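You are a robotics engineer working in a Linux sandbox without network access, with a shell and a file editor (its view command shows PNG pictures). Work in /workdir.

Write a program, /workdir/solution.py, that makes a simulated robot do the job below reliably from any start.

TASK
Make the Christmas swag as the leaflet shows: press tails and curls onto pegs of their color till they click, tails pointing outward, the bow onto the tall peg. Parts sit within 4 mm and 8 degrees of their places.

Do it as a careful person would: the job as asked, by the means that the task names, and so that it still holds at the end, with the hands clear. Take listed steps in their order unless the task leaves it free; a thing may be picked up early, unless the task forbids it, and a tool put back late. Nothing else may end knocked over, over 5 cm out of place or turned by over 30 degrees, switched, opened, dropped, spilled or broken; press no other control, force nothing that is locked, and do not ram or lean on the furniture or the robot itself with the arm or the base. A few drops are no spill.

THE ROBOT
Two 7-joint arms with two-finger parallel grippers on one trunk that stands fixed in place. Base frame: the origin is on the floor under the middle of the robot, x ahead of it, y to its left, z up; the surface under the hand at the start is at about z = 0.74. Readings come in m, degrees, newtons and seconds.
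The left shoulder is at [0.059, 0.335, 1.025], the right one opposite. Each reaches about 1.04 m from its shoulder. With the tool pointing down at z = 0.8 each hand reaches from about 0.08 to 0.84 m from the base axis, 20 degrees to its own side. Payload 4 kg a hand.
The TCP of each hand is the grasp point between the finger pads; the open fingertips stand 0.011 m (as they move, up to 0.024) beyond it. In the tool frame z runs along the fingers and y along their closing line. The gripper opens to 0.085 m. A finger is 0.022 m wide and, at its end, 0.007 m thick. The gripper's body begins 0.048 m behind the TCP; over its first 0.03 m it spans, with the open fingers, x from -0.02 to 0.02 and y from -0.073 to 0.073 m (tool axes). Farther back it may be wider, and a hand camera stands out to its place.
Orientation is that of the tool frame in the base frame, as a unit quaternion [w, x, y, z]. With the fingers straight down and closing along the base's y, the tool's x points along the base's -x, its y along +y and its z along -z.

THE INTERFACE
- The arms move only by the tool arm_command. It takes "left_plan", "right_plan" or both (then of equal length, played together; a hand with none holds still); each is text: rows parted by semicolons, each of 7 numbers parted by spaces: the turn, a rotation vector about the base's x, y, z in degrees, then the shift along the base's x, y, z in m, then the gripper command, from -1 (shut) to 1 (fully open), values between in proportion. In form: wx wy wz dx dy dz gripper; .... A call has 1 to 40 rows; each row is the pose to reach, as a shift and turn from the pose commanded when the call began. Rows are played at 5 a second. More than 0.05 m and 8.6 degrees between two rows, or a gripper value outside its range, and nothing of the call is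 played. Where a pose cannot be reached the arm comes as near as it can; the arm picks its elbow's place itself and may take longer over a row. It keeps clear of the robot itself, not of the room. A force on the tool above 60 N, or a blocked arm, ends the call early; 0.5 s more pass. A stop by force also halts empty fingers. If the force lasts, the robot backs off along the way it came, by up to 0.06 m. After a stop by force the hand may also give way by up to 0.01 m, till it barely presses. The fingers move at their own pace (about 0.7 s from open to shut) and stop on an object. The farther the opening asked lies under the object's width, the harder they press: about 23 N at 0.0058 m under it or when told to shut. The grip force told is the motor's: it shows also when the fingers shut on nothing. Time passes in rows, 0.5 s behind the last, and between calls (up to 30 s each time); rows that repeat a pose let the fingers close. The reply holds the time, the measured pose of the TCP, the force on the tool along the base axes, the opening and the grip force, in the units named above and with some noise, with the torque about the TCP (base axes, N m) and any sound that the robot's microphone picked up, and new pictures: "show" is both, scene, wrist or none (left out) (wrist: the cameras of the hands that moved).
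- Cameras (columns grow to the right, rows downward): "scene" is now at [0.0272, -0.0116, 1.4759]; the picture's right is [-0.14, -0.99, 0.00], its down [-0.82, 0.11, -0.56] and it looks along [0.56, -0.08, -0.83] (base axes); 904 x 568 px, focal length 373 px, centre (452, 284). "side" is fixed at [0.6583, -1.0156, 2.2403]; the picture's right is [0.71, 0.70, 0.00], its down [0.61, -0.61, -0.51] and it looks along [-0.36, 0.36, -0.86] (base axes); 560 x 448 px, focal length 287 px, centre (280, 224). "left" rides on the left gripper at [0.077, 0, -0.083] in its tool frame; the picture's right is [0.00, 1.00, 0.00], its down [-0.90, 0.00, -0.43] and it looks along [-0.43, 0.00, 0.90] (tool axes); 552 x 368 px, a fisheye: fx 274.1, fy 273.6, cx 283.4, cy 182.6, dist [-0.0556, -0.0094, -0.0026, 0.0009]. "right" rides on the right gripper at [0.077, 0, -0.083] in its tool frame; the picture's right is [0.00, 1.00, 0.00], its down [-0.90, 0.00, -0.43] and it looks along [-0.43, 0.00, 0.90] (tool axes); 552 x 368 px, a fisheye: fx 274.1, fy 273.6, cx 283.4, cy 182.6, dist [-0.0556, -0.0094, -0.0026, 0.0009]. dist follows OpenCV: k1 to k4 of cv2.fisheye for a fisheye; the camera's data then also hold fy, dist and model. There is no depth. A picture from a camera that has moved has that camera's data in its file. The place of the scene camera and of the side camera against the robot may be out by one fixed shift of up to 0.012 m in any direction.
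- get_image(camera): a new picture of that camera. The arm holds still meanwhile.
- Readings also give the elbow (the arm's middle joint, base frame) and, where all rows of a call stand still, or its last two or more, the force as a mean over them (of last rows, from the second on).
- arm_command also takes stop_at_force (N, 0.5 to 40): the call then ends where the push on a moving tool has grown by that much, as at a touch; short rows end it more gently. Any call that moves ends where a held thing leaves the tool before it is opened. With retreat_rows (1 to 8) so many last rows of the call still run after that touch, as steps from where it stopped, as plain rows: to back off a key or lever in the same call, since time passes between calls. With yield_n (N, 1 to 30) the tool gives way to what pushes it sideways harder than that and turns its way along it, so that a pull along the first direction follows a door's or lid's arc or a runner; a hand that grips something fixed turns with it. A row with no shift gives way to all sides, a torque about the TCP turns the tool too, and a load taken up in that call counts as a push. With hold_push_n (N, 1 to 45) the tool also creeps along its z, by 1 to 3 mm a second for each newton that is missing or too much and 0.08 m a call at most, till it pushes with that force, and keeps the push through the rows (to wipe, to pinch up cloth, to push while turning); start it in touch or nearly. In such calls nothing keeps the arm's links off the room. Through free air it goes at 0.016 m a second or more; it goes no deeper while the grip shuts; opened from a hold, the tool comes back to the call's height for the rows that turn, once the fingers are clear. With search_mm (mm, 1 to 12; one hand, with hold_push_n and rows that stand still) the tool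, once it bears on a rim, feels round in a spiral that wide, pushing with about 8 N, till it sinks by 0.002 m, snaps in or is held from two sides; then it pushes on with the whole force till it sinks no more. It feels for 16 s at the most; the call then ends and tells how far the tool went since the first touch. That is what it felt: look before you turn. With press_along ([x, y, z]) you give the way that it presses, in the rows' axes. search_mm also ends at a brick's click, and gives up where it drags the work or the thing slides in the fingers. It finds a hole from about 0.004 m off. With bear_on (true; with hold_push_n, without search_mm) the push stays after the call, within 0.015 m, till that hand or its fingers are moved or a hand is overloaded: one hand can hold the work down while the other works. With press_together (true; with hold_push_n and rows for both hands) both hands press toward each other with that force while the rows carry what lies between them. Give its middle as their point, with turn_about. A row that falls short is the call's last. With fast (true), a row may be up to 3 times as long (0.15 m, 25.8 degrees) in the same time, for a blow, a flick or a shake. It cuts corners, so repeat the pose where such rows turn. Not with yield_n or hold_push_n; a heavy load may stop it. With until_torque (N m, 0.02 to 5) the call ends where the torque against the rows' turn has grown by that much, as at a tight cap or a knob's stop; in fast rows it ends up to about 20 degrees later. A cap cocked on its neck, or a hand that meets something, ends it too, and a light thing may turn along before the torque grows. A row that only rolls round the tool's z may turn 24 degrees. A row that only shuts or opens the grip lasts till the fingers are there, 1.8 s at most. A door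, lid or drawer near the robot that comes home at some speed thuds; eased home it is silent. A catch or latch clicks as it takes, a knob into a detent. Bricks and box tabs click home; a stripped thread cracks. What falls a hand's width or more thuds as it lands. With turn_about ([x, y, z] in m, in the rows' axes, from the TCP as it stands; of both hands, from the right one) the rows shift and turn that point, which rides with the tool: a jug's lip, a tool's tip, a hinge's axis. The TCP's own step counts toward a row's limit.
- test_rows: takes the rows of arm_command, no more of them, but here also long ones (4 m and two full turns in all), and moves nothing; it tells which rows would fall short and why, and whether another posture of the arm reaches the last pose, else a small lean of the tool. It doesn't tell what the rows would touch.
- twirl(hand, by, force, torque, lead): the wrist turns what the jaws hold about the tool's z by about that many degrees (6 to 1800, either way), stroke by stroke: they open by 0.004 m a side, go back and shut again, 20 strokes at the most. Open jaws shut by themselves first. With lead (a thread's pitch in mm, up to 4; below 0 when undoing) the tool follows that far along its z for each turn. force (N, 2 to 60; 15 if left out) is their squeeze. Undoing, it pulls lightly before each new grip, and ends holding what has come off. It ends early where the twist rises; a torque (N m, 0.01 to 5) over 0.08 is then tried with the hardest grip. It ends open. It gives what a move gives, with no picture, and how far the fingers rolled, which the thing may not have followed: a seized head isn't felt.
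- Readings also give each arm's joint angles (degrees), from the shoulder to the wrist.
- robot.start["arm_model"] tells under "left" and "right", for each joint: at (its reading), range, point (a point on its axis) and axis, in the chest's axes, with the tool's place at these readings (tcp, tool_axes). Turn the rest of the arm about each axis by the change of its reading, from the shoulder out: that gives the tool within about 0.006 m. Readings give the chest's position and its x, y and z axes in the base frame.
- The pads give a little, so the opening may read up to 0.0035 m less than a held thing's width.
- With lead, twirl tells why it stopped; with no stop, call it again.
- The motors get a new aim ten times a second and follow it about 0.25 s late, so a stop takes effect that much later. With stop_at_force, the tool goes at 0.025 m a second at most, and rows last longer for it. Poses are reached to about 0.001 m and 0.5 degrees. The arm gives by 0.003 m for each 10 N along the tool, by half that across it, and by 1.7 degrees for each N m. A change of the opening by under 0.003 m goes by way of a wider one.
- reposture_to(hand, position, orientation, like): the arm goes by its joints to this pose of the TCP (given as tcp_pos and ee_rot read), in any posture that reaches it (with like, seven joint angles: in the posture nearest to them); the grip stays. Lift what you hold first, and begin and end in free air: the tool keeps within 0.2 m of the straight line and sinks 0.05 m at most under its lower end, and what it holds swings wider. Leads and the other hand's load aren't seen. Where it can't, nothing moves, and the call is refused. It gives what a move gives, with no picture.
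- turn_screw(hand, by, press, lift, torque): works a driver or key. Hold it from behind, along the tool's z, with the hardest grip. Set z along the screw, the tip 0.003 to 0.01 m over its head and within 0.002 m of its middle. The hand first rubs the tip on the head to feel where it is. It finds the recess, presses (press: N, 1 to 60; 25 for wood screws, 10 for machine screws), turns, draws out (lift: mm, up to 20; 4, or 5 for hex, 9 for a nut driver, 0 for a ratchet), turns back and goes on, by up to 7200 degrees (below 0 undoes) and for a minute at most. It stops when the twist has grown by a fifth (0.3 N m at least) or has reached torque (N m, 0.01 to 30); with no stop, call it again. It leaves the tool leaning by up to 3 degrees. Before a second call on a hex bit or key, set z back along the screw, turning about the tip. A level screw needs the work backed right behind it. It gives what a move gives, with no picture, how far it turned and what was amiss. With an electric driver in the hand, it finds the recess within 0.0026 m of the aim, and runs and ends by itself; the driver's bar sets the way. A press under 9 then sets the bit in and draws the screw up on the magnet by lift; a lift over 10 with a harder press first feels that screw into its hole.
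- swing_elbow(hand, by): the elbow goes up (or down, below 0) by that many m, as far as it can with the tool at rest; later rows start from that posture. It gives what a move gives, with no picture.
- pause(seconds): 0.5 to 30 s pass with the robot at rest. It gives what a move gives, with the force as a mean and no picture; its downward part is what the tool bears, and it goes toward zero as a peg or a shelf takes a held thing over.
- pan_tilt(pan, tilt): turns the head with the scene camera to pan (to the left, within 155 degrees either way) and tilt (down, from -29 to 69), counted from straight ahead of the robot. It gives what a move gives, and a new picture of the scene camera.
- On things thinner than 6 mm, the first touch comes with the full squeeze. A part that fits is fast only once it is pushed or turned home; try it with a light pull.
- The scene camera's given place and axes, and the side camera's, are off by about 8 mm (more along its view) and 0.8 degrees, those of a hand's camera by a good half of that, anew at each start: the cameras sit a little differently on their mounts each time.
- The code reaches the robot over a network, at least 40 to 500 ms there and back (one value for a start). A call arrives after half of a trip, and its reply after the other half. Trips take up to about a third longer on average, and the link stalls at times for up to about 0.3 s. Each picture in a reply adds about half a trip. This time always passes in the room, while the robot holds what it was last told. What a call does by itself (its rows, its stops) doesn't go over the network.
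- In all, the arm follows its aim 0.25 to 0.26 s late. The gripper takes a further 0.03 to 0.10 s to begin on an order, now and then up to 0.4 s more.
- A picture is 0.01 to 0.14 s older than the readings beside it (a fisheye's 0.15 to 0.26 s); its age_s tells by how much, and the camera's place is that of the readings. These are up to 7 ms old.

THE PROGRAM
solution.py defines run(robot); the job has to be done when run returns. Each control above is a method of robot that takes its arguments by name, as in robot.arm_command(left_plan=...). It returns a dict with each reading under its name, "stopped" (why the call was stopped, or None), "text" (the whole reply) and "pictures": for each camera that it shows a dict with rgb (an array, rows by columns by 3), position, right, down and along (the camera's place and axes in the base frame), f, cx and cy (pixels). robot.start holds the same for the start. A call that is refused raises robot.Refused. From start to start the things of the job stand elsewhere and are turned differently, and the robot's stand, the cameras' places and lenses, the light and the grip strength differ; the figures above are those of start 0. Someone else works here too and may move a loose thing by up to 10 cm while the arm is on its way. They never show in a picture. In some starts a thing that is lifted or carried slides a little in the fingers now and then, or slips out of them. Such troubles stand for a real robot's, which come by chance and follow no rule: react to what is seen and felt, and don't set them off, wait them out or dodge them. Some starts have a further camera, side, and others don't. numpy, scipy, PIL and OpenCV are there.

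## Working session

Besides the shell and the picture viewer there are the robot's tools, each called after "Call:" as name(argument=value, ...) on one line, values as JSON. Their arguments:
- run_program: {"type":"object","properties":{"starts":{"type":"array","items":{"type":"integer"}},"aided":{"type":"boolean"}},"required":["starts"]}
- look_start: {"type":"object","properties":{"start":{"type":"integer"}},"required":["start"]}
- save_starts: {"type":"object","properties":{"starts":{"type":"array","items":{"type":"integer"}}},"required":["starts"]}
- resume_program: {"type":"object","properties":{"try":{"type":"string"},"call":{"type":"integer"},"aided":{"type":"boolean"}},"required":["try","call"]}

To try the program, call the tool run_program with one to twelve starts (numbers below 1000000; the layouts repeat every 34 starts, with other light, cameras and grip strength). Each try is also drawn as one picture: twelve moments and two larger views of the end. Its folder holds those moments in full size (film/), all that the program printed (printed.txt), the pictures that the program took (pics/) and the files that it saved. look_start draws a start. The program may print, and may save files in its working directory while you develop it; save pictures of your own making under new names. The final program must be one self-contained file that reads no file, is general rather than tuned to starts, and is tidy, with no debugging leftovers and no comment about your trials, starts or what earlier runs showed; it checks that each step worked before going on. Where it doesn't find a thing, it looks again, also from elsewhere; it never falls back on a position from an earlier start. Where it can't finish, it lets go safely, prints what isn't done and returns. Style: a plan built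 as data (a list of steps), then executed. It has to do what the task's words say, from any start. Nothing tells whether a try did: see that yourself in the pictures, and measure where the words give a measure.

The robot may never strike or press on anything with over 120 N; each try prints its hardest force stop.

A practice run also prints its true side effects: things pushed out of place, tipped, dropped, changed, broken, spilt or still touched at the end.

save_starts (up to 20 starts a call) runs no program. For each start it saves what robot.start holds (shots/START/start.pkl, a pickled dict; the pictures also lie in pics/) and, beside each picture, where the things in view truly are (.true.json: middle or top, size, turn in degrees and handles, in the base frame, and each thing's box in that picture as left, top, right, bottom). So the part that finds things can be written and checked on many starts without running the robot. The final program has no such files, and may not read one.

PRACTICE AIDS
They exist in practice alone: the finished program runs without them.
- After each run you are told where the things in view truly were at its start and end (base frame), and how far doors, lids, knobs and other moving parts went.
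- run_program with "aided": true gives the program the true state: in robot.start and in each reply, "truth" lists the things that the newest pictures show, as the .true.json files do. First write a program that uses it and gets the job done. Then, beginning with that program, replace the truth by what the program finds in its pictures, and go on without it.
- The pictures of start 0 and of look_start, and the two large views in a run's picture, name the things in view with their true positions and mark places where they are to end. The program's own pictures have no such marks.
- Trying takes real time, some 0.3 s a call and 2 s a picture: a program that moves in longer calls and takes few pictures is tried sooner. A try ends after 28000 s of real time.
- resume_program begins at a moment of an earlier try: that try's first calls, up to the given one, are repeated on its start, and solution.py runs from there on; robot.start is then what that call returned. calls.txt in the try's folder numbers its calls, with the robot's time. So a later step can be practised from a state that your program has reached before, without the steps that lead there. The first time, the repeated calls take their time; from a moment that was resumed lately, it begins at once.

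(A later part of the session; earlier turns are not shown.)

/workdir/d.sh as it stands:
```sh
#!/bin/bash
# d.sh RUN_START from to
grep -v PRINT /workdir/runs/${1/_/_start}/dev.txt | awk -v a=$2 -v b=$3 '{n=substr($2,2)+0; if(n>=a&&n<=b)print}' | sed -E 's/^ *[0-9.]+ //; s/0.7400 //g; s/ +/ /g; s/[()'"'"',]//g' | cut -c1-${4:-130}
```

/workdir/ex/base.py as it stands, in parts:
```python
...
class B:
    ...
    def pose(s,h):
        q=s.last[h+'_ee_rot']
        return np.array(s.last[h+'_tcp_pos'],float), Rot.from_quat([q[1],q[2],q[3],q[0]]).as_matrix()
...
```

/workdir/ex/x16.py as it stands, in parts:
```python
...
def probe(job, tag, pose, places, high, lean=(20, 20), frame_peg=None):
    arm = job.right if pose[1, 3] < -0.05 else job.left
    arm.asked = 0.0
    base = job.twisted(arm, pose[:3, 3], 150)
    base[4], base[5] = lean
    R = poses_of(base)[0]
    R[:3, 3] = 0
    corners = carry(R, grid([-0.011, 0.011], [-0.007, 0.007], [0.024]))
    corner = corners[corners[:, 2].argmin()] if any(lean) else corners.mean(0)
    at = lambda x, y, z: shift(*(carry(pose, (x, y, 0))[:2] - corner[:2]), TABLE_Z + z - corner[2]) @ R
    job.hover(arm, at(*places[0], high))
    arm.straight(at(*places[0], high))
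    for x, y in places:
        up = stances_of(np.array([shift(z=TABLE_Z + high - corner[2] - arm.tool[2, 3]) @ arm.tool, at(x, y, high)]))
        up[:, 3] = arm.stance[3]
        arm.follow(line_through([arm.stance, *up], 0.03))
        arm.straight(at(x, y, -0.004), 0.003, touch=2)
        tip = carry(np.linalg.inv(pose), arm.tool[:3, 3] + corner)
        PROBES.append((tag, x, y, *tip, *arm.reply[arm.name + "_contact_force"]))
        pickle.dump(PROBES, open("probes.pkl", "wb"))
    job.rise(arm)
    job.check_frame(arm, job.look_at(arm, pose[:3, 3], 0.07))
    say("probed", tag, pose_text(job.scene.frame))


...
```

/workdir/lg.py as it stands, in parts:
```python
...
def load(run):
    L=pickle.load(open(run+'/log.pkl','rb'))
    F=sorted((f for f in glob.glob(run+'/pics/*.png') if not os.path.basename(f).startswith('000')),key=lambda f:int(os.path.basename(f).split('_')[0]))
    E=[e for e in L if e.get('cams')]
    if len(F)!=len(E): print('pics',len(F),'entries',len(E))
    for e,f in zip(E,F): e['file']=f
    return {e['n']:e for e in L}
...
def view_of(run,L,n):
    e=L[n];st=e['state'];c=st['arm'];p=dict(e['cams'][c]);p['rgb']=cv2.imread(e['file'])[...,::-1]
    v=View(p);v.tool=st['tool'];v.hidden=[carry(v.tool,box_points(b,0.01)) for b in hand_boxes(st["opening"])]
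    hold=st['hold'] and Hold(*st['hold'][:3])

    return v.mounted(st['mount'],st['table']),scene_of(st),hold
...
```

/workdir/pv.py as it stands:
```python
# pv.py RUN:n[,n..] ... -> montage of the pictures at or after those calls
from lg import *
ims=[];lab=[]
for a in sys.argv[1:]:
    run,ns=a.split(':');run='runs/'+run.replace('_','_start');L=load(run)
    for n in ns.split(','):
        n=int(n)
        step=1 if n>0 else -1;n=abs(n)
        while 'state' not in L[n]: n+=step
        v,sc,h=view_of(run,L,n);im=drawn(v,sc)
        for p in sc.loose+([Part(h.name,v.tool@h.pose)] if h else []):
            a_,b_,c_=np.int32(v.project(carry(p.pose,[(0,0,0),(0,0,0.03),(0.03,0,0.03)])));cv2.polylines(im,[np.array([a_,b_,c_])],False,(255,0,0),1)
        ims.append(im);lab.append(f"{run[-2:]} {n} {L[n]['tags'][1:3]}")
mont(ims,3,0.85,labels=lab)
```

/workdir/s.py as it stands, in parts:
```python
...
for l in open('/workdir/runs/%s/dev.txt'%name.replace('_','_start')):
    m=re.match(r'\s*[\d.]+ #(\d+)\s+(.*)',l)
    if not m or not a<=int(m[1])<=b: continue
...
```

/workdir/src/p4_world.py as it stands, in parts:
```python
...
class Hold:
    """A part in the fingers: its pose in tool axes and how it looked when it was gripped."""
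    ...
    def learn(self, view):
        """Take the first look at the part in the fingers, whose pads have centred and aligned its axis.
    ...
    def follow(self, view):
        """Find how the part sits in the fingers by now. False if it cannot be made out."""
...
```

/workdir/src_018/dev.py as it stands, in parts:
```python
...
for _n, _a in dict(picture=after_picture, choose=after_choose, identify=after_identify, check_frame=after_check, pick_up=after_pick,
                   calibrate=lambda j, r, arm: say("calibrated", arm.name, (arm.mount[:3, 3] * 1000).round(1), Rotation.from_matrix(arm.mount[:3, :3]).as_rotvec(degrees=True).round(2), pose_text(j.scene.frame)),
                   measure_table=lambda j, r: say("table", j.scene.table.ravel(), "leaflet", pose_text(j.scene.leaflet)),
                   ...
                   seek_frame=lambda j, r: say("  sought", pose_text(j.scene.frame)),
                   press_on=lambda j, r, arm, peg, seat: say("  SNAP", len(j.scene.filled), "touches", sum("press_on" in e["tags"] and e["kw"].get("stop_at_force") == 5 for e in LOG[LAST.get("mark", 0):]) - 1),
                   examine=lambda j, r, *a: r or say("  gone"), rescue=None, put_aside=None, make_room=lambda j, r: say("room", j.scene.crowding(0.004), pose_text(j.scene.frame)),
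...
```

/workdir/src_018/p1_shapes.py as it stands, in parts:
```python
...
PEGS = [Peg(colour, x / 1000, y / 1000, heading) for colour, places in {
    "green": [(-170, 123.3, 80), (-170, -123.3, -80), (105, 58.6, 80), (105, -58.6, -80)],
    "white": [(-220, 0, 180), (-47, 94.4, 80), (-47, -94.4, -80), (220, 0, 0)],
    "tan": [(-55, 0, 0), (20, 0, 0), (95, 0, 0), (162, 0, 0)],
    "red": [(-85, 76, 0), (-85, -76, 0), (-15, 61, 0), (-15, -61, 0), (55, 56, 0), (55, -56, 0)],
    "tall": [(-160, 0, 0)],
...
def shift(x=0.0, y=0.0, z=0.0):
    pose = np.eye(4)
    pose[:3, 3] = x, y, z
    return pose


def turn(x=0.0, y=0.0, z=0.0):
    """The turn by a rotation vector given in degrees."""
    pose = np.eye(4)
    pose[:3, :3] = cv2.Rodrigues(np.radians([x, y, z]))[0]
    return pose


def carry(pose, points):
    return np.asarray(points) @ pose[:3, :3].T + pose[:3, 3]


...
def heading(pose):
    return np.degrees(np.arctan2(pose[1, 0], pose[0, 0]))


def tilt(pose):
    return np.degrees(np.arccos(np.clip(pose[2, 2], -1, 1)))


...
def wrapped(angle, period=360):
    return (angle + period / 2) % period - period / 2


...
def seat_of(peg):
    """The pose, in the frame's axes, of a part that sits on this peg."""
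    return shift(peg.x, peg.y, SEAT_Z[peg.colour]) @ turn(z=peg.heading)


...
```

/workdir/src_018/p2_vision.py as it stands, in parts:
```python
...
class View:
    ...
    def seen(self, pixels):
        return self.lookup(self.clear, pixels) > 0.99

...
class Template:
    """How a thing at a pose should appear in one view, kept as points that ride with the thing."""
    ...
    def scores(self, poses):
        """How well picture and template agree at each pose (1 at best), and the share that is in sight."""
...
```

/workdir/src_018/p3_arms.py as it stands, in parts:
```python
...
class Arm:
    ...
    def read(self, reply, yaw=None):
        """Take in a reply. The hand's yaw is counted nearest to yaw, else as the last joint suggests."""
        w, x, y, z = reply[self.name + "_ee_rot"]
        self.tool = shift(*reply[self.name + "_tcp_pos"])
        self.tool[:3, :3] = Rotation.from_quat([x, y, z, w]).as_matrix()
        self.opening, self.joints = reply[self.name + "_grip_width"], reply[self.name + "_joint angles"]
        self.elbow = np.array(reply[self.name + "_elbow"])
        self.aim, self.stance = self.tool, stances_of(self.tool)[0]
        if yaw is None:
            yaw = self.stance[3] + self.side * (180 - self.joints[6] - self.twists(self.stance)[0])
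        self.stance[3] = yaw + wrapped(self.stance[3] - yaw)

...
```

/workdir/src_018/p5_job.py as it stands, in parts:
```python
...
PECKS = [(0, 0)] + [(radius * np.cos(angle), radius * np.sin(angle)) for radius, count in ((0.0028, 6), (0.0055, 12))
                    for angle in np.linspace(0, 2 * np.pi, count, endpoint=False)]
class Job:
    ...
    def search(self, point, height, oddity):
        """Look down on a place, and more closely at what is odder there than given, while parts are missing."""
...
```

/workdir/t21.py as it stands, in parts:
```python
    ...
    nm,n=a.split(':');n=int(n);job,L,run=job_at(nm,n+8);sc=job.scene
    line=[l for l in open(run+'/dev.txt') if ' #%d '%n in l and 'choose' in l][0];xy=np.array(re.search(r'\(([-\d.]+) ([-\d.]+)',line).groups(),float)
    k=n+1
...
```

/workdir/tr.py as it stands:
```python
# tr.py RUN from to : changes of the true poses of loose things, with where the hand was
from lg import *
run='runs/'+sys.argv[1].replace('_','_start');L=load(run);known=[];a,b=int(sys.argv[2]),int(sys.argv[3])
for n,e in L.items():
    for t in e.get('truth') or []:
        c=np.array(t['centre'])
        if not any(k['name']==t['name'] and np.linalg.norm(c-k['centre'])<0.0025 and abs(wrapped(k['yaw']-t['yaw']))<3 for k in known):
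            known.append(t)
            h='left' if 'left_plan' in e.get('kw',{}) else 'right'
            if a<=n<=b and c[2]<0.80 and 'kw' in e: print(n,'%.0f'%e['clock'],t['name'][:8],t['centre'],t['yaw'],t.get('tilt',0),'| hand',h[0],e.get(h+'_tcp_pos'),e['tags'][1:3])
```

```bash
cd /workdir; cat > t24.py <<'E'
# all closings in pick_up: opening against the expected width
from lg import *
for nm in sys.argv[1:]:
    run='runs/'+nm.replace('_','_start');L=pickle.load(open(run+'/log.pkl','rb'));lines=open(run+'/dev.txt').read().split('\n');last=''
    for l in lines:
        m=re.match(r'\s*[\d.]+ #(\d+)\s+(.*)',l)
        if not m: continue
        n,t=int(m[1]),m[2]
        if t.startswith('choose'): last=t[7:60];res=''
        if t.startswith('RESCUE'): res=t
        if 'SETBACK the fingers did not' in t or t.startswith('held') and res:
            e=L[n if 'SETBACK' in t else n-3];h='left' if 'left_plan' in e['kw'] else 'right'
            print(nm,n,'FAIL' if 'SETB' in t else 'ok  ','w%.0f'%(1000*e[h+'_grip_width']),'z%.3f'%e[h+'_tcp_pos'][2],re.sub(r'\s+',' ',res or last)[:70])
E
python3 t24.py 018_5 018_9 018_29 018_21 018_13 018_17 | awk '!s[$1 $3 $4 $9 $10 $11 $12]++' | head -50
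```

```text
018_5 616 FAIL w17 z0.847 r red(0.3385 -0.1962 0.7984 y93.8 t47) s0.52 c12.7 tw
018_5 645 FAIL w36 z0.815 RESCUE r c5.0 w52+8 [ 4 1 11] [ 15 -15 180]
018_5 668 FAIL w38 z0.813 RESCUE r c5.7 w52+8 [ 4 1 11] [-165 15 180]
018_5 691 FAIL w41 z0.811 RESCUE r c6.7 w52+8 [ 8 2 12] [ 15 -30 180]
018_5 717 FAIL w47 z0.805 RESCUE l c7.7 w52+8 [ 2 1 18] [-165 15 180]
018_5 746 FAIL w46 z0.806 RESCUE l c5.7 w52+8 [ 2 1 18] [ 15 -15 180]
018_5 770 FAIL w48 z0.805 RESCUE r c7.3 w52+8 [ 2 1 18] [ 15 -15 180]
018_5 793 FAIL w36 z0.814 RESCUE r c6.6 w52+8 [ 0 0 10] [ 15 0 180]
018_5 817 FAIL w39 z0.813 RESCUE r c8.3 w52+8 [ 8 2 12] [-165 30 180]
018_5 838 FAIL w44 z0.808 RESCUE r c7.3 w52+8 [11 3 15] [ 15 -45 180]
018_5 862 FAIL w37 z0.814 RESCUE r c8.8 w52+8 [-4 -1 11] [ 15 15 180]
018_5 887 FAIL w44 z0.806 RESCUE l c8.8 w52+8 [ 0 0 18] [ 15 0 180]
018_5 911 FAIL w44 z0.805 RESCUE r c8.9 w52+8 [-13 -4 18] [-165 -60 180]
018_5 934 ok   w61 z0.792 RESCUE r c9.1 w52+8 [-13 -4 32] [-165 -60 180]
018_9 349 FAIL w47 z0.840 l jut(0.5651 0.0801 0.7686 y-50.4 t5) s0.58 c5.2 tw [
018_9 370 FAIL w4 z0.847 l jut(0.5944 0.0951 0.7752 y-139.7 t29) s0.63 c6.8 tw
018_9 393 ok   w60 z0.779 RESCUE l c2.6 w52+8 [-7 2 72] [-15 -75 0]
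018_29 477 ok   w60 z0.776 RESCUE l c3.1 w52+8 [ 7 4 70] [30 90 0]
018_29 539 FAIL w36 z0.779 RESCUE r c4.0 w52+8 [-8 0 26] [180 90 0]
018_29 926 ok   w61 z0.777 RESCUE r c4.0 w52+8 [-6 6 70] [135 90 0]
018_29 1018 ok   w60 z0.787 RESCUE r c3.6 w52+8 [ 4 15 40] [ 75 -90 180]
018_29 1217 FAIL w43 z0.770 RESCUE r c4.4 w52+8 [ 4 7 26] [ 60 -90 180]
018_29 1259 FAIL w45 z0.786 RESCUE l c5.5 w52+8 [-4 15 26] [105 -90 180]
018_29 1286 FAIL w44 z0.786 RESCUE l c6.0 w52+8 [-4 15 26] [105 90 0]
018_21 244 FAIL w0 z0.773 l str(0.5059 -0.3084 0.7400 y-1.0 t0) s0.94 c3.8 tw [
018_21 260 FAIL w0 z0.773 r str(0.3153 -0.5427 0.7400 y54.9 t0) s0.95 c4.3 tw [
018_21 275 ok   w40 z0.774 RESCUE r c0.4 w16+24 [-8 0 33] [-180 0 0]
018_21 551 ok   w60 z0.779 RESCUE l c4.6 w52+8 [ 6 6 26] [45 90 0]
018_21 727 ok   w66 z0.771 RESCUE l c0.5 w52+14 [ 2 6 52] [75 90 0]
018_21 837 ok   w66 z0.774 RESCUE r c0.8 w52+14 [ 1 5 49] [-105 60 180]
018_21 1108 ok   w67 z0.771 RESCUE r c0.3 w52+14 [ 2 6 52] [75 90 0]
018_13 674 ok   w60 z0.781 RESCUE l c5.4 w52+8 [-15 4 66] [165 -75 180]
018_17 326 ok   w66 z0.776 RESCUE l c1.3 w52+14 [ 2 6 52] [75 90 0]
```

```bash
cd /workdir; python3 er.py 018_0 018_29 2>&1 | cut -c1-150
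```

```text
== 018_0
102 l dot n1 part err(tool) [0.7 0.4 0.1] yaw -0 tilt 0/0 frame err [ 0.3 -0.1] -0.1
124 l dot n1 part err(tool) [ 0.8 -0.4  0.1] yaw 1 tilt 0/0 frame err [0.4 0.6] 0.5
160 no peck
210 l dot n1 part err(tool) [ 0.8 -0.3 -0.6] yaw -0 tilt 1/0 frame err [0.4 1.2] 0.2
226 no peck
249 l dot n1 part err(tool) [ 0.4  0.1 -0.3] yaw 1 tilt 0/1 frame err [-0.2  1.1] 0.4
272 r str n5 part err(tool) [ 0.2 -1.2 -0.3] yaw 0 tilt 1/0 frame err [-0.3 -0.1] 0.7 peck(tool) [ 0.1 -2.8]
332 r str n1 part err(tool) [-0.7  0.2 -0.4] yaw 1 tilt 1/1 frame err [-1.2  1. ] 0.3
347 no peck
367 r str n5 part err(tool) [-1.2  0.3  0.6] yaw -0 tilt 0/0 frame err [-0.7  0.8] 0.1 peck(tool) [-2.7 -0.6]
419 no peck
445 r str n1 part err(tool) [ 0.7  1.  -0.8] yaw 0 tilt 0/0 frame err [-1.3  0.1] 0.3
466 l jut n1 part err(tool) [ 1.2  0.4 -0. ] yaw -1 tilt 0/0 frame err [-0.7  0.2] 0.1
485 l jut n1 part err(tool) [-2.8 -0.2  1.4] yaw -12 tilt 3/1 frame err [0.5 0.4] -0.0
504 l jut n1 part err(tool) [ 0.7 -0.6  0.4] yaw -1 tilt 0/1 frame err [-0.3  0.8] 0.1
527 l jut n1 part err(tool) [-1.  -0.4  0.3] yaw -2 tilt 0/0 frame err [0.3 1.6] -0.0
549 r red n5 frame err [-0.9 -0. ] 0.1 peck(tool) [-2.8 -0.1]
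584 r red n1 part err(tool) [-0.9  0.5  0.2] yaw -1 tilt 0/0 frame err [-0.8  0.1] 0.1
603 r red n6 frame err [-1.   0.5] -0.1 peck(tool) [-2.4 -1.5]
642 r red n5 part err(tool) [0.1 0.2 0.2] yaw -1 tilt 1/0 frame err [-1.4  0.4] 0.3 peck(tool) [ 0.1 -2.8]
677 r red n4 frame err [-1.8  0.7] 0.2 peck(tool) [-1.3 -2.5]
711 l red n1 part err(tool) [-1.7  1.1 -0.6] yaw 1 tilt 1/0 frame err [-0.4  0.2] 0.1
744 no peck
Traceback (most recent call last):
  File "/workdir/er.py", line 17, in <module>
    nxt=[x for x in L[e['n']+1:] if 'state' in x][0]['state']
        ~~~~~~~~~~~~~~~~~~~~~~~~~~~~~~~~~~~~~~~~~^^^
IndexError: list index out of range
```

```bash
cd /workdir; cat > t25.py <<'E'
# pecks in detail: believed socket against believed and true peg, at each touch
from lg import *
nm=sys.argv[1];run='runs/'+nm.replace('_','_start');L=load(run)
def tool(e,h):
    q=e[h+'_ee_rot'];T=shift(*e[h+'_tcp_pos']);T[:3,:3]=Rotation.from_quat([*q[1:],q[0]]).as_matrix();return T
for n0 in map(int,sys.argv[2:]):
    n=n0
    while 'press_on' in L[n]['tags']:
        e=L[n]
        if e['kw'].get('stop_at_force')==5 and L[n-1]['kw'].get('stop_at_force')==6:
            k=n
            while 'state' not in L[k] or not L[k]['state']['hold']: k-=1
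            j=n
            while 'state' not in L[j]: j+=1
            st=L[j]['state'] if L[j]['state']['hold'] else L[k]['state'];h=st['arm'];peg=PEGS[len(L[k]['state']['filled'])]
            seat=st['frame']@seat_of(peg);a,b=tool(L[n-1],h)@st['hold'][1],tool(e,h)@st['hold'][1]
            print(n,h[0],'above',((a-seat)[:3,3]*1000).round(1),'touch',((b-seat)[:3,3]*1000).round(1),'F',e[h+'_contact_force'],e.get('heard'),'seat',(seat[:2,3]*1000).round(1),'hold',(st['hold'][1][:3,3]*1000).round(1))
        n+=1
    print()
E
python3 t25.py 018_0 272 549 642;  python3 t25.py 018_29 1094 1130
```

```text
274 r above [-0.2  0.1 15.3] touch [0.  0.1 9. ] F [0.5, -0.4, 0.9] None seat [511.6 132.1] hold [ 7.5  0.  33.5]
278 r above [ 2.2  0.1 15.2] touch [ 3.3  0.4 11.1] F [-1.3, 0.4, 0.2] None seat [511.6 132.1] hold [ 7.5  0.  33.5]
282 r above [ 1.5  2.5 15.8] touch [ 1.8  2.4 11. ] F [0.4, -0.6, 0.3] None seat [511.6 132.1] hold [ 7.5  0.  33.5]
286 r above [-0.8  2.2 16. ] touch [-1.3  3.  11. ] F [0.0, -0.3, 0.2] None seat [511.6 132.1] hold [ 7.5  0.  33.5]
290 r above [-3.1  0.3 16. ] touch [-2.6 -0.7 -0.2] F [0.1, 0.0, 0.9] snap seat [511.6 132.1] hold [ 7.5  0.  33.5]

551 r above [-0.4 -0.8 15.7] touch [ 0.1 -0.2  9.4] F [-1.1, 0.1, 0.1] None seat [591.5   1.5] hold [-1.7  0.  72.2]
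555 r above [ 3.2 -0.3 15.6] touch [ 3.1  0.3 11.4] F [0.5, -0.1, 0.4] None seat [591.5   1.5] hold [-1.7  0.  72.2]
559 r above [ 0.6  3.1 16.5] touch [ 1.1  2.8 11.4] F [-0.1, -0.6, 0.1] None seat [591.6   1.5] hold [-1.7  0.  72.2]
563 r above [-1.3  2.7 16.6] touch [-1.4  2.1  9.2] F [-0.3, -0.7, -0.4] None seat [591.7   1.3] hold [-1.7  0.  72.2]
567 r above [-3.  -0.3 16. ] touch [-2.3 -0.2  0.1] F [0.3, -0.5, 0.2] snap seat [591.7   1.3] hold [-1.7  0.  72.2]

644 r above [ 0.3 -0.4 15.5] touch [-0.5 -0.2  8.4] F [-0.8, 0.3, 0.1] None seat [458.5 -72.3] hold [-2.4  0.  72.4]
648 r above [ 3.  -0.2 16.2] touch [ 3.4  0.3 11.4] F [-0.7, -0.4, 0.3] None seat [458.5 -72.3] hold [-2.4  0.  72.4]
652 r above [ 1.4  3.4 16.5] touch [ 1.7  2.4 11.2] F [0.6, -0.7, 0.3] None seat [458.5 -72.3] hold [-2.4  0.  72.4]
656 r above [-2.1  2.7 16.6] touch [-1.6  2.  10.3] F [-0.4, -1.8, 1.3] None seat [458.5 -72.3] hold [-2.4  0.  72.4]
660 r above [-2.4 -0.2 15.5] touch [-3.8 -0.9 -0.1] F [0.7, 0.5, 0.3] snap seat [458.5 -72.3] hold [-2.4  0.  72.4]

1096 r above [ 70.2 248.4  15.9] touch [ 69.9 248.3  10. ] F [-0.6, -0.1, -0.2] None seat [ 515.  -240.7] hold [-2.6  0.  72.7]
1100 r above [ 73.7 248.2  15.7] touch [ 73.4 248.8  11.2] F [-0.7, -0.4, 0.0] None seat [ 514.6 -240.9] hold [-2.6  0.  72.7]
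1104 r above [ 73.3 250.8  16.4] touch [ 72.7 251.   11. ] F [-1.0, -0.7, -0.3] None seat [ 514.6 -240.8] hold [-2.6  0.  72.7]
1108 r above [ 69.6 250.8  16.1] touch [ 69.7 250.8  10.4] F [-0.4, -0.7, -0.1] None seat [ 514.8 -240.7] hold [-2.6  0.  72.7]
1112 r above [ 69.  248.7  15.9] touch [ 67.9 247.9  -0.2] F [0.7, 0.9, -0.4] snap seat [ 514.8 -240.7] hold [-2.6  0.  72.7]

1131 r above [-152.4   -4.    15.6] touch [-152.6   -3.7    8.9] F [-0.4, -0.6, 0.9] None seat [586.6   7.9] hold [-1.2  0.  71.4]
1135 r above [-148.8   -3.8   15.6] touch [-148.6   -3.6   11.2] F [0.3, 0.3, 0.2] None seat [586.7   7.6] hold [-1.2  0.  71.4]
1139 r above [-151.1   -0.7   15.6] touch [-150.7   -0.1   11.1] F [-0.5, 0.5, 0.7] None seat [586.6   8. ] hold [-1.2  0.  71.4]
1143 r above [-153.    -1.2   16.1] touch [-153.3   -1.5    9.5] F [-0.3, -1.5, 0.9] None seat [586.6   7.9] hold [-1.2  0.  71.4]
1147 r above [-154.3   -3.1   16.4] touch [-154.4   -3.3   -0.3] F [-0.6, -0.7, 0.8] snap seat [586.6   7.9] hold [-1.2  0.  71.4]
```

```bash
cd /workdir; cat > t26.py <<'E'
# offsets at which the parts snapped, and the yaw errors of seated curls
from lg import *
def tool(e,h):
    q=e[h+'_ee_rot'];T=shift(*e[h+'_tcp_pos']);T[:3,:3]=Rotation.from_quat([*q[1:],q[0]]).as_matrix();return T
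for nm in sys.argv[1:]:
    run='runs/'+nm.replace('_','_start');L=pickle.load(open(run+'/log.pkl','rb'));out={'left':[],'right':[]};n=0
    for i,e in enumerate(L):
        if 'press_on' not in e['tags']: n=0;continue
        if e['kw'].get('stop_at_force')==6: n+=1
        if e.get('heard') and 'snap' in e['heard']:
            h='left' if 'left_plan' in e['kw'] else 'right';T=tool(e,h)
            out[h].append('.' if n==1 else '[b%.0f t%.0f]'%(np.degrees(np.arctan2(*PECKS[n-1][::-1])),np.degrees(np.arctan2(*(T[:3,:3].T@np.r_[PECKS[n-1],0])[1::-1]))) if n<8 else '[n%d]'%n)
    cal=[re.search(r'\[.*\]',l)[0] for l in open(run+'/dev.txt') if 'calibrated' in l]
    for h,c in zip(out,cal): print(nm,h[0],re.sub(r'\s+',' ',c),''.join(out[h]))
E
python3 t26.py 018_0 018_2 018_30 018_17 018_29 018_9 018_5 018_13 018_21 018_32 015_22 015_15 015_19 015_11 015_4
```

```text
018_0 l [-1.5 -5.8 3.3] [-0.41 -0.24 -0.13] .........
018_0 r [-2.7 -1.6 -5. ] [-0.08 -0.05 0.62] [b180 t-87].[b180 t-168].[b180 t-178].[b-120 t-148][b180 t-88][b120 t-118].
018_2 l [ 3.5 1.7 -2.5] [ 0.13 0.36 -0.11] .......[b120 t-29].
018_2 r [ 1.5 -2.6 6.8] [ 0.12 0.09 -0.04] [b0 t-103][b-60 t-142]....[b-120 t-163]...
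018_30 l [-0.8 1.6 -3.3] [-0.2 0.25 0.57] [b120 t-132]...[b180 t-91]
018_30 r [ 3.7 1.9 -1.5] [-0.26 0.35 -0.2 ] .
018_17 l [-3.6 -2.1 -0.5] [-0.18 -0.02 -0.24] ........
018_17 r [ 2.1 -2.8 -3.9] [-0.36 -0.54 0.13] ....[b0 t2]......
018_29 l [ 1. -0.4 -10.2] [ 0.32 -0.01 -0.14] [b120 t-131].....
018_29 r [1. 0.1 2.9] [ 0.33 0.05 -0.47] [b180 t170][b180 t-89][b180 t170]..[b180 t-179][b180 t-179][b180 t-164]
018_9 l [-3.3 0.4 -1.8] [ 0.26 -0.27 -0.03] .....[b60 t-144][b60 t-139].
018_9 r [-0.1 -5.3 -1. ] [-0.02 0.25 -0.66] ...[b-120 t39].......
018_5 l [-0.2 1.8 -7. ] [0.05 0.36 0.56] ...[b120 t166].[b60 t-134].
018_5 r [ 4.7 -1.2 -0.4] [-0.17 -0.08 0.37] ...........
018_13 l [ 0.1 4.4 -7.7] [-0.1 0.41 0.17] .........
018_13 r [-1. 1.9 2.2] [-0.05 0.29 0.15] ........[b0 t6][b180 t-85]
018_21 l [-0.8 2.2 1.8] [-0.06 0.26 -0.38] ........
018_21 r [-4.4 -1.9 -6.6] [-0.09 -0.16 0.02] .......[b180 t-76]
018_32 l [-0.3 -1.1 0.7] [0.26 0.53 0.26] .........
018_32 r [ 0.3 2. -1.4] [-0.01 0.06 -0.27] ..........
015_22 l [ 0.4 -1.1 -3.8] [-0.03 0.08 0.39] .........
015_22 r [ 3.4 2.7 -6.6] [-0.23 -0.19 0.2 ] [b-120 t35]......[b0 t13]..
015_15 l [ 3.4 -0.6 4.3] [-0.13 -0.23 -0.07] .........
015_15 r [ 0.1 2.6 -5.9] [0.35 0.59 0.38] ..........
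015_19 l [-0.3 1.1 -4.1] [-0.08 -0.2 0.19] .........
015_19 r [-2.2 1.8 1.6] [ 0.46 -0.15 -0.05] ..........
015_11 l [ 1.7 -1. 4.6] [-0.74 -0.09 -0.33] ........
015_11 r [-0.8 1.7 5.4] [0.06 0.01 0.05] ...........
015_4 l [-1.2 1.1 -7.6] [-0.09 -0.42 0.26] ......[b60 t-149].
015_4 r [2.6 0.9 3.9] [-0.04 -0.16 0.42] ...........
```

```bash
cd /workdir; cat > t27.py <<'E'
# belief against truth of the held curl through one transfer
from lg import *
nm=sys.argv[1];run='runs/'+nm.replace('_','_start');L=load(run)
a,b=map(int,sys.argv[2:4]);ks=[n for n in L if 'state' in L[n]]
for n,nx in zip(ks,ks[1:]):
    if a<=n<=b:
        st=L[n]['state'];h=st['hold'] or L[nx]['state']['hold']
        if not h: continue
        P=st['tool']@h[1];c=carry(P,(0,0,0.039))
        me=[t for t in L[n]['truth'] if 'frame' not in t['name'] and np.linalg.norm(np.array(t['centre'])-c)<0.02]
        if me: print(n,L[n]['tags'][1:2],'before: yaw err %.0f'%wrapped(me[0]['yaw']-heading(P),90),'tilt',me[0].get('tilt',0),'%.0f'%tilt(P),'d',(st['tool'][:3,:3].T@(np.array(me[0]['centre'])-c)*1000).round(1),'w',st['opening'],'grip yaw',round(heading(h[1])))
E
python3 t27.py 018_0 474 492; ./d.sh 018_0 472 490; echo; python3 - <<'E'
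from lg import *
L=load('runs/018_start32');seen=set()
for n,e in L.items():
    fr=[t for t in e.get('truth') or [] if 'frame' in t['name']]
    for t in e.get('truth') or []:
        if 'red' in t['name'] and abs(t['centre'][2]-0.787)<0.002 and fr:
            k=round(wrapped(t['yaw']-fr[0]['yaw'],90))
            if abs(k)>6 and k not in seen: seen.add(k);print(n,k,t['centre'],e['tags'][:2])
E
```

```text
479 ('pick_up',) before: yaw err -1 tilt 0 0 d [-1.1 -0.2 -0. ] w 0.0519 grip yaw -90
483 ('press_on',) before: yaw err -19 tilt 0 0 d [-0.9 -0.2 -0.8] w 0.0509 grip yaw -90
485 ('press_on',) before: yaw err -12 tilt 3 1 d [-2.8 -0.2  1.4] w 0.0509 grip yaw -83
#473 choose l jut0.4590 0.2467 y27.0 t0 s0.85 c0.1 tw [130. 136.] ln -0.0 -0.0 
#480 held w0.0519 0.0000 0.0000 0.0010 y-0.1 t0
#483 frame True 0.5183 -0.0887 y-88.0 t0 0.0000 0.0001 0.0025 y-7.4 t3
#485 frame True 0.5180 -0.0884 y-88.0 t0 0.0000 0.0001 0.0025 y-7.4 t3
#489 SNAP 10 touches 1
#489 STEP press a jute curl onto the tan peg at +0.095 +0.000

426 -13 [0.394, 0.106, 0.787] ('mount', 'press_on')
448 -14 [0.393, 0.104, 0.787] ('mount', 'press_on')
```

```bash
cd /workdir; ./d.sh 018_32 405 430; python3 t27.py 018_32 408 430; python3 pv.py 018_0:479,483,485 018_32:418,421,424
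```

```text
#407 SNAP 13 touches 1
#407 STEP press a red curl onto the red peg at -0.085 -0.076
#412 choose r red0.6149 -0.3659 y-160.2 t0 s0.85 c0.2 tw [247. 226.] ln -0.0 -0.0 
#419 held w0.0519 0.0000 0.0013 -0.0001 y0.1 t0
#422 frame True 0.4806 0.0305 y-83.3 t0 0.0000 0.0013 -0.0001 y0.1 t0
#424 frame True 0.4808 0.0305 y-83.4 t0 0.0000 0.0005 0.0014 y-6.1 t1
#428 SNAP 14 touches 1
#428 STEP press a red curl onto the red peg at -0.015 +0.061
418 ('pick_up',) before: yaw err -1 tilt 0 0 d [-2.7 -1.4 -0. ] w 0.0519 grip yaw 90
422 ('press_on',) before: yaw err -1 tilt 0 0 d [-1.1 -0.4  0.4] w 0.0519 grip yaw 90
424 ('press_on',) before: yaw err -19 tilt 0 0 d [-1.5 -0.6 -0.1] w 0.0509 grip yaw 90
```

View /workdir/v/a.png

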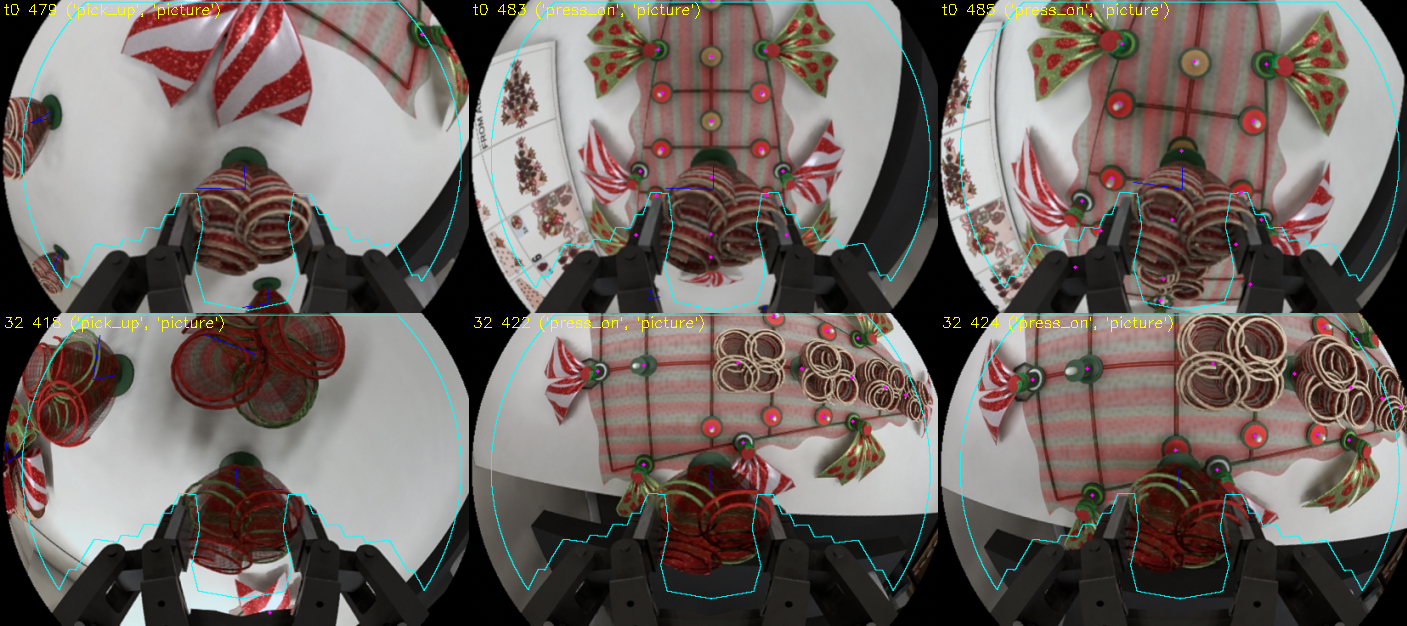

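```bash
cd /workdir; cat > t28.py <<'E'
# dataset of holds: first view, later views, true pose in the tool at each
from lg import *
import inspect
def true_in_tool(e,st,name,P):
    own=(0.0425,0,0.017) if 'tail' in name else (0,0,0.039)
    me=[t for t in e['truth'] if name[:3] in t['name'][:3] and np.linalg.norm(np.array(t['centre'])-carry(P,own))<0.03]
    return me[0] if me else None
D=[]
for run in sorted(glob.glob('runs/01[58]_start*')):
    L=load(run);ks=[n for n in L if 'state' in L[n]];cur=None
    for n,nx in zip(ks,ks[1:]):
        st=L[n]['state'];h=st['hold']
        if not h and L[nx]['state']['hold'] and 'pick_up' in L[n]['tags']:
            h=L[nx]['state']['hold'];cur=dict(run=run,name=h[0],first=n,pose=h[1],width=h[2],views=[]);D.append(cur)
        elif not h or not cur: cur=None;continue
        P=st['tool']@h[1];t=true_in_tool(L[n],st,h[0],P);after=(L[nx]['state']['hold'] or h)[1]
        if t is None or tilt(st['tool']@cur['pose'])>12 or L[n]['tags'][-2]=='look_at': continue
        P0=st['tool']@cur['pose'];own=(0.0425,0,0.017) if 'tail' in h[0] else (0,0,0.039)
        cur['views'].append(dict(n=n,w=st['opening'],yaw=wrapped(t['yaw']-heading(P0),360 if 'tail' in h[0] else 90),tilt=t.get('tilt',0),tilt0=tilt(P0),d=st['tool'][:3,:3].T@(np.array(t['centre'])-carry(P0,own))*1000,est=wrapped(heading(st['tool']@after)-heading(P0)),etilt=tilt(st['tool']@after)))
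D=[d for d in D if len(d['views'])>1];pickle.dump(D,open('holds.pkl','wb'));print(len(D),Counter(d['name'] for d in D))
for d in D:
    v=d['views'];m=max(v[:4],key=lambda x:max(abs(x['yaw']),abs(x['est']),abs(x['tilt']-x['tilt0']),np.linalg.norm(x['d']),3000*abs(x['w']-v[0]['w'])))
    if max(abs(m['yaw']),abs(m['est']),abs(m['tilt']-m['tilt0']),np.linalg.norm(m['d']),4500*abs(m['w']-v[0]['w']))>3.9:
        print(d['run'][5:].replace('start',''),m['n'],d['name'][:3],'gy%.0f'%heading(d['pose']),'w %.1f>%.1f'%(v[0]['w']*1000,m['w']*1000),'yaw %.0f>%.0f est %.0f'%(v[0]['yaw'],m['yaw'],m['est']),'tilt %d est %.0f'%(m['tilt'],m['etilt']),(m['d']-v[0]['d']).round())
E
python3 t28.py 2>&1 | grep -v ^pics
```

```text
315 Counter({'dotted tail': 101, 'striped tail': 84, 'jute curl': 75, 'red curl': 55})
015_15 296 jut gy180 w 52.2>50.7 yaw -0>13 est 13 tilt 0 est 0 [-0.  0. -1.]
015_15 395 red gy180 w 52.1>51.2 yaw -1>-10 est -9 tilt 1 est 0 [-1. -1.  0.]
015_15 430 red gy0 w 51.9>50.8 yaw -1>-13 est -11 tilt 0 est 0 [ 1.  0. -1.]
015_19 152 dot gy-0 w 15.6>15.6 yaw -0>-3 est -4 tilt 1 est 1 [ 0.  3. -1.]
015_19 179 str gy2 w 15.7>15.7 yaw 1>-5 est -5 tilt 5 est 5 [-1.  3.  3.]
015_19 325 jut gy119 w 51.6>51.3 yaw -1>-9 est -8 tilt 0 est 0 [-0. -0. -1.]
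015_19 429 red gy-90 w 52.0>51.0 yaw -0>-11 est -9 tilt 0 est 1 [ 0. -0. -0.]
015_2 865 jut gy0 w 51.8>51.8 yaw -5>-5 est 0 tilt 5 est 1 [1. 0. 1.]
015_22 394 jut gy180 w 51.9>51.7 yaw 1>9 est 8 tilt 0 est 0 [-0. -1. -1.]
015_22 415 jut gy76 w 50.4>50.3 yaw -0>0 est 0 tilt 0 est 1 [-2.  1.  5.]
015_29 760 red gy-90 w 51.9>50.8 yaw -1>11 est 0 tilt 0 est 0 [ 1. -1. -0.]
015_32 93 dot gy0 w 15.9>15.9 yaw 1>1 est 0 tilt 7 est 9 [ 0. -0. 14.]
015_4 137 dot gy-1 w 15.9>15.9 yaw 0>4 est 0 tilt 2 est 0 [ 0. -2.  1.]
015_9 638 jut gy-0 w 52.3>50.7 yaw 1>13 est 0 tilt 1 est 1 [0. 0. 0.]
015_9 760 red gy90 w 52.2>50.9 yaw -1>-9 est -8 tilt 1 est 1 [-0.  0. -0.]
018_0 485 jut gy-90 w 51.9>50.9 yaw -1>-19 est -7 tilt 3 est 1 [ 0. -0. -0.]
018_0 502 jut gy-0 w 51.9>51.4 yaw -1>-7 est -6 tilt 0 est 1 [-0. -1. -1.]
018_0 527 jut gy180 w 52.4>51.7 yaw -1>-8 est -6 tilt 0 est 0 [-0. -0. -0.]
018_21 404 jut gy90 w 52.1>51.2 yaw -1>-10 est 0 tilt 1 est 0 [-0.  0. -1.]
018_21 489 jut gy-165 w 50.4>50.0 yaw 0>-0 est -0 tilt 1 est 0 [0. 0. 7.]
018_29 122 dot gy-0 w 16.5>16.5 yaw 1>1 est 1 tilt 5 est 5 [-1. -0. -4.]
018_29 150 dot gy0 w 16.3>16.3 yaw 1>14 est 0 tilt 11 est 0 [ 1. -9.  9.]
018_29 277 jut gy0 w 52.0>51.3 yaw -1>-10 est 0 tilt 1 est 0 [ 1.  0. -1.]
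018_30 124 dot gy1 w 15.8>15.8 yaw 1>0 est 0 tilt 5 est 5 [-1. -1. -4.]
018_30 379 str gy-0 w 16.0>16.0 yaw -1>-5 est -4 tilt 0 est 0 [1. 2. 2.]
018_32 360 jut gy0 w 52.0>51.3 yaw -1>-11 est -9 tilt 0 est 0 [-1. -1. -0.]
018_32 424 red gy90 w 51.9>50.9 yaw -1>-19 est 0 tilt 0 est 0 [ 1.  1. -0.]
018_9 458 jut gy90 w 52.6>52.6 yaw 1>1 est 0 tilt 5 est 0 [ 0. -1.  1.]
```

```bash
cd /workdir; cat > t29.py <<'E'
from lg import *
D=pickle.load(open('holds.pkl','rb'));Ls={}
ev=[]
for d in D:
    v=d['views'];k=[i for i,x in enumerate(v) if abs(x['yaw']-v[0]['yaw'])>3.5]
    if k: ev.append((d['name'][:3],k[0]))
print(sorted(ev))
for d in D:
    v=d['views'];k=[i for i,x in enumerate(v) if abs(x['yaw']-v[0]['yaw'])>5]
    if 'curl' not in d['name'] or not(k or d['first']%9==0): continue
    run=d['run']
    if run not in Ls: Ls={run:load(run)}
    L=Ls[run];x=v[k[0] if k else -1];h=Hold(d['name'],d['pose'].copy(),d['width']);v0=view_of(run,L,d['first'])[0];h.learn(v0);v1=view_of(run,L,x['n'])[0]
    t=h.imprint[1];t.view=v1;angs=np.arange(-30,31,2);s=t.scores(v1.tool@np.array([h.pose@turn(z=a) for a in angs]))[0]
    m=[Template(d['name'],v1.tool@h.pose@turn(z=a),v1,0.0013,margin=0.0).scores((v1.tool@h.pose@turn(z=a))[None])[0][0] for a in angs]
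    p0=h.pose.copy();t0=time.time();ok=h.follow(v1)
    print(run[5:].replace('start',''),x['n'],d['name'][:3],'true %.0f'%(x['yaw']-v[0]['yaw']),'| imprint %d %.2f (at 0 %.2f)'%(angs[s.argmax()],s.max(),s[15]),'| model %d %.2f'%(angs[np.argmax(m)],max(m)),'| follow %.0f'%heading(np.linalg.inv(p0)@h.pose),'%.2f'%t.scores((v1.tool@h.pose)[None])[0][0],ok)
E
python3 t29.py 2>&1 | grep -v ^pics
```

```text
[('dot', 1), ('dot', 2), ('jut', 1), ('jut', 1), ('jut', 1), ('jut', 1), ('jut', 1), ('jut', 1), ('jut', 1), ('jut', 1), ('jut', 2), ('jut', 2), ('red', 1), ('red', 1), ('red', 1), ('red', 1), ('red', 2), ('red', 2), ('str', 1), ('str', 1)]
015_15 294 jut true 13 | imprint 14 0.78 (at 0 0.60) | model 12 0.34 | follow 13 0.85 True
015_15 393 red true -9 | imprint -8 0.80 (at 0 0.62) | model -2 0.52 | follow -9 0.81 True
015_15 430 red true -12 | imprint -12 0.78 (at 0 0.61) | model -6 0.53 | follow -11 0.78 True
015_19 323 jut true -7 | imprint -8 0.81 (at 0 0.56) | model -6 0.24 | follow -8 0.83 True
015_19 429 red true -11 | imprint -10 0.70 (at 0 0.47) | model -12 0.58 | follow -9 0.71 True
015_19 501 red true -0 | imprint 0 0.82 (at 0 0.82) | model 2 0.65 | follow -0 0.82 True
015_2 798 jut true -0 | imprint 0 0.74 (at 0 0.74) | model 2 0.27 | follow 0 0.74 True
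015_2 1168 red true 1 | imprint 0 0.93 (at 0 0.93) | model 6 0.63 | follow 0 0.93 True
015_22 394 jut true 8 | imprint 8 0.63 (at 0 0.44) | model 4 0.54 | follow 8 0.66 True
015_22 456 red true 0 | imprint 0 0.79 (at 0 0.79) | model 2 0.59 | follow 0 0.79 True
015_29 256 jut true 0 | imprint 0 0.81 (at 0 0.81) | model 0 0.38 | follow -0 0.81 True
015_29 760 red true 12 | imprint 12 0.65 (at 0 0.52) | model 6 0.47 | follow 11 0.68 True
015_9 638 jut true 12 | imprint 10 0.65 (at 0 0.50) | model 12 0.12 | follow 11 0.67 True
015_9 758 red true -7 | imprint -8 0.73 (at 0 0.60) | model -16 0.56 | follow -8 0.73 True
018_0 483 jut true -18 | imprint -18 0.79 (at 0 0.49) | model -6 0.54 | follow -7 0.65 True
018_0 502 jut true -6 | imprint -6 0.82 (at 0 0.64) | model 0 0.31 | follow -6 0.84 True
018_0 522 jut true -6 | imprint -6 0.77 (at 0 0.62) | model -2 0.36 | follow -6 0.78 True
018_17 366 jut true -0 | imprint 0 0.88 (at 0 0.88) | model 8 0.55 | follow 0 0.88 True
018_2 540 jut true -1 | imprint 0 0.64 (at 0 0.64) | model -8 0.11 | follow -0 0.64 True
018_21 404 jut true -9 | imprint -8 0.77 (at 0 0.50) | model -6 0.38 | follow -9 0.78 True
018_29 277 jut true -9 | imprint -8 0.73 (at 0 0.51) | model -2 0.26 | follow -8 0.74 True
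018_32 360 jut true -10 | imprint -10 0.73 (at 0 0.47) | model -8 0.23 | follow -9 0.74 True
018_32 424 red true -18 | imprint -20 0.54 (at 0 0.37) | model -20 0.51 | follow -6 0.49 True
018_32 519 red true 0 | imprint 0 0.83 (at 0 0.83) | model 6 0.59 | follow -0 0.83 True
```

```bash
cd /workdir
python3 - <<'E'
from lg import *
def show(nm,a,b):
    L=load('runs/'+nm.replace('_','_start'))
    for n in range(a,b):
        e=L[n];h='left' if 'left_plan' in e['kw'] else 'right';print(nm,n,h[0],e['tags'][-2:],e[h+'_tcp_pos'],'w%.0f'%(1000*e[h+'_grip_width']),e[h+'_contact_force'],'pic' if 'state' in e else '')
show('018_32',535,547);show('018_13',818,831);show('018_21',239,245)
E
python3 tr.py 018_21 235 275; python3 pv.py 018_21:242,258 018_17:579,585,588,592 018_29:545,547,549
```

```text
018_32 535 r ('press_on', 'travel') [0.519, -0.0282, 0.9674] w22 [0.1, -0.2, -0.4] 
018_32 536 r ('press_on', 'travel') [0.4853, 0.0848, 0.9618] w43 [-0.2, -0.8, 0.1] 
018_32 537 r ('press_on', 'travel') [0.4849, 0.0853, 0.9614] w0 [0.6, -1.0, 0.0] 
018_32 538 r ('regroup',) [0.4849, 0.0853, 0.9614] w12 [0.1, -0.4, -0.2] 
018_32 539 r ('regroup', 'rise') [0.4849, 0.0853, 0.9614] w12 [0.7, 0.1, 0.3] 
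018_32 540 r ('look_at', 'travel') [0.4451, 0.0119, 0.9835] w12 [-0.3, -0.2, 0.2] 
018_32 541 r ('look_at', 'picture') [0.4452, 0.0121, 0.9832] w12 [0.4, -0.3, -0.6] pic
018_32 542 r ('look_at', 'travel') [0.5379, -0.0332, 0.9419] w13 [3.3, 5.7, 39.9] 
018_32 543 r ('look_at', 'picture') [0.5374, -0.0327, 0.9419] w13 [2.5, 4.6, 38.7] pic
018_32 544 r ('look_at', 'travel') [0.5447, -0.0009, 0.9372] w12 [-0.8, -0.6, -0.5] 
018_32 545 r ('regroup', 'rise') [0.5447, -0.0015, 0.9379] w12 [-0.3, -0.2, -0.2] 
018_32 546 r ('look_at', 'travel') [0.5515, 0.0649, 0.9839] w12 [0.8, -1.4, -1.2] 
018_13 818 r ('press_on', 'travel') [0.3937, -0.0901, 0.9618] w23 [-1.2, -0.4, 0.0] 
018_13 819 r ('press_on', 'travel') [0.397, -0.0042, 0.9578] w42 [0.1, 0.9, -0.4] 
018_13 820 r ('press_on', 'travel') [0.3971, -0.0041, 0.9577] w0 [-0.6, 0.6, 0.3] 
018_13 821 r ('regroup',) [0.3971, -0.0041, 0.9577] w12 [0.1, -0.1, -0.2] 
018_13 822 r ('regroup', 'rise') [0.3971, -0.0041, 0.9577] w12 [0.8, -0.7, 0.2] 
018_13 823 r ('look_at', 'travel') [0.4381, -0.0308, 0.9833] w12 [-1.4, 0.4, 0.8] 
018_13 824 r ('look_at', 'travel') [0.4594, -0.0477, 0.9984] w12 [-0.3, 0.6, 0.7] 
018_13 825 r ('look_at', 'picture') [0.4594, -0.0477, 0.9984] w12 [0.0, 0.0, 0.2] pic
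018_13 826 r ('look_at', 'travel') [0.4014, -0.1088, 0.9372] w20 [5.5, -3.6, 42.3] 
018_13 827 r ('look_at', 'picture') [0.401, -0.1075, 0.9361] w22 [4.2, -2.0, 39.6] pic
018_13 828 r ('look_at', 'travel') [0.3966, -0.1011, 0.93] w21 [-1.3, -1.8, 6.9] 
018_13 829 r ('regroup', 'rise') [0.397, -0.1013, 0.93] w21 [-1.0, -1.0, 6.1] 
018_13 830 r ('look_at', 'travel') [0.3983, -0.1169, 0.9409] w12 [-0.3, 0.3, 0.0] 
pics 414 entries 413
018_21 239 l ('look_at', 'picture') [0.4993, -0.2843, 0.8895] w23 [-0.9, 0.6, -0.2] pic
018_21 240 l ('pick_up', 'travel') [0.4929, -0.3081, 0.8787] w40 [0.6, -1.0, -0.8] 
018_21 241 l ('mount', 'pick_up') [0.4931, -0.3084, 0.8125] w40 [0.2, -0.1, 0.0] 
018_21 242 l ('pick_up', 'picture') [0.493, -0.3083, 0.8127] w40 [0.0, 0.0, -0.2] pic
018_21 243 l ('mount', 'pick_up') [0.4927, -0.3071, 0.7729] w40 [0.0, -0.2, -0.1] 
018_21 244 l ('mount', 'pick_up') [0.4928, -0.3078, 0.7732] w0 [-0.5, -0.4, -1.1] 
pics 414 entries 413
244 582 striped  [0.565, -0.306, 0.757] 4.0 0 | hand l [0.4928, -0.3078, 0.7732] ('pick_up',)
260 620 striped  [0.345, -0.491, 0.757] 60.0 0 | hand r [0.3073, -0.5532, 0.7733] ('pick_up',)
275 649 striped  [0.346, -0.49, 0.777] 61.0 0 | hand r [0.3207, -0.5348, 0.7936] ('rescue', 'pick_up')
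pics 414 entries 413
```

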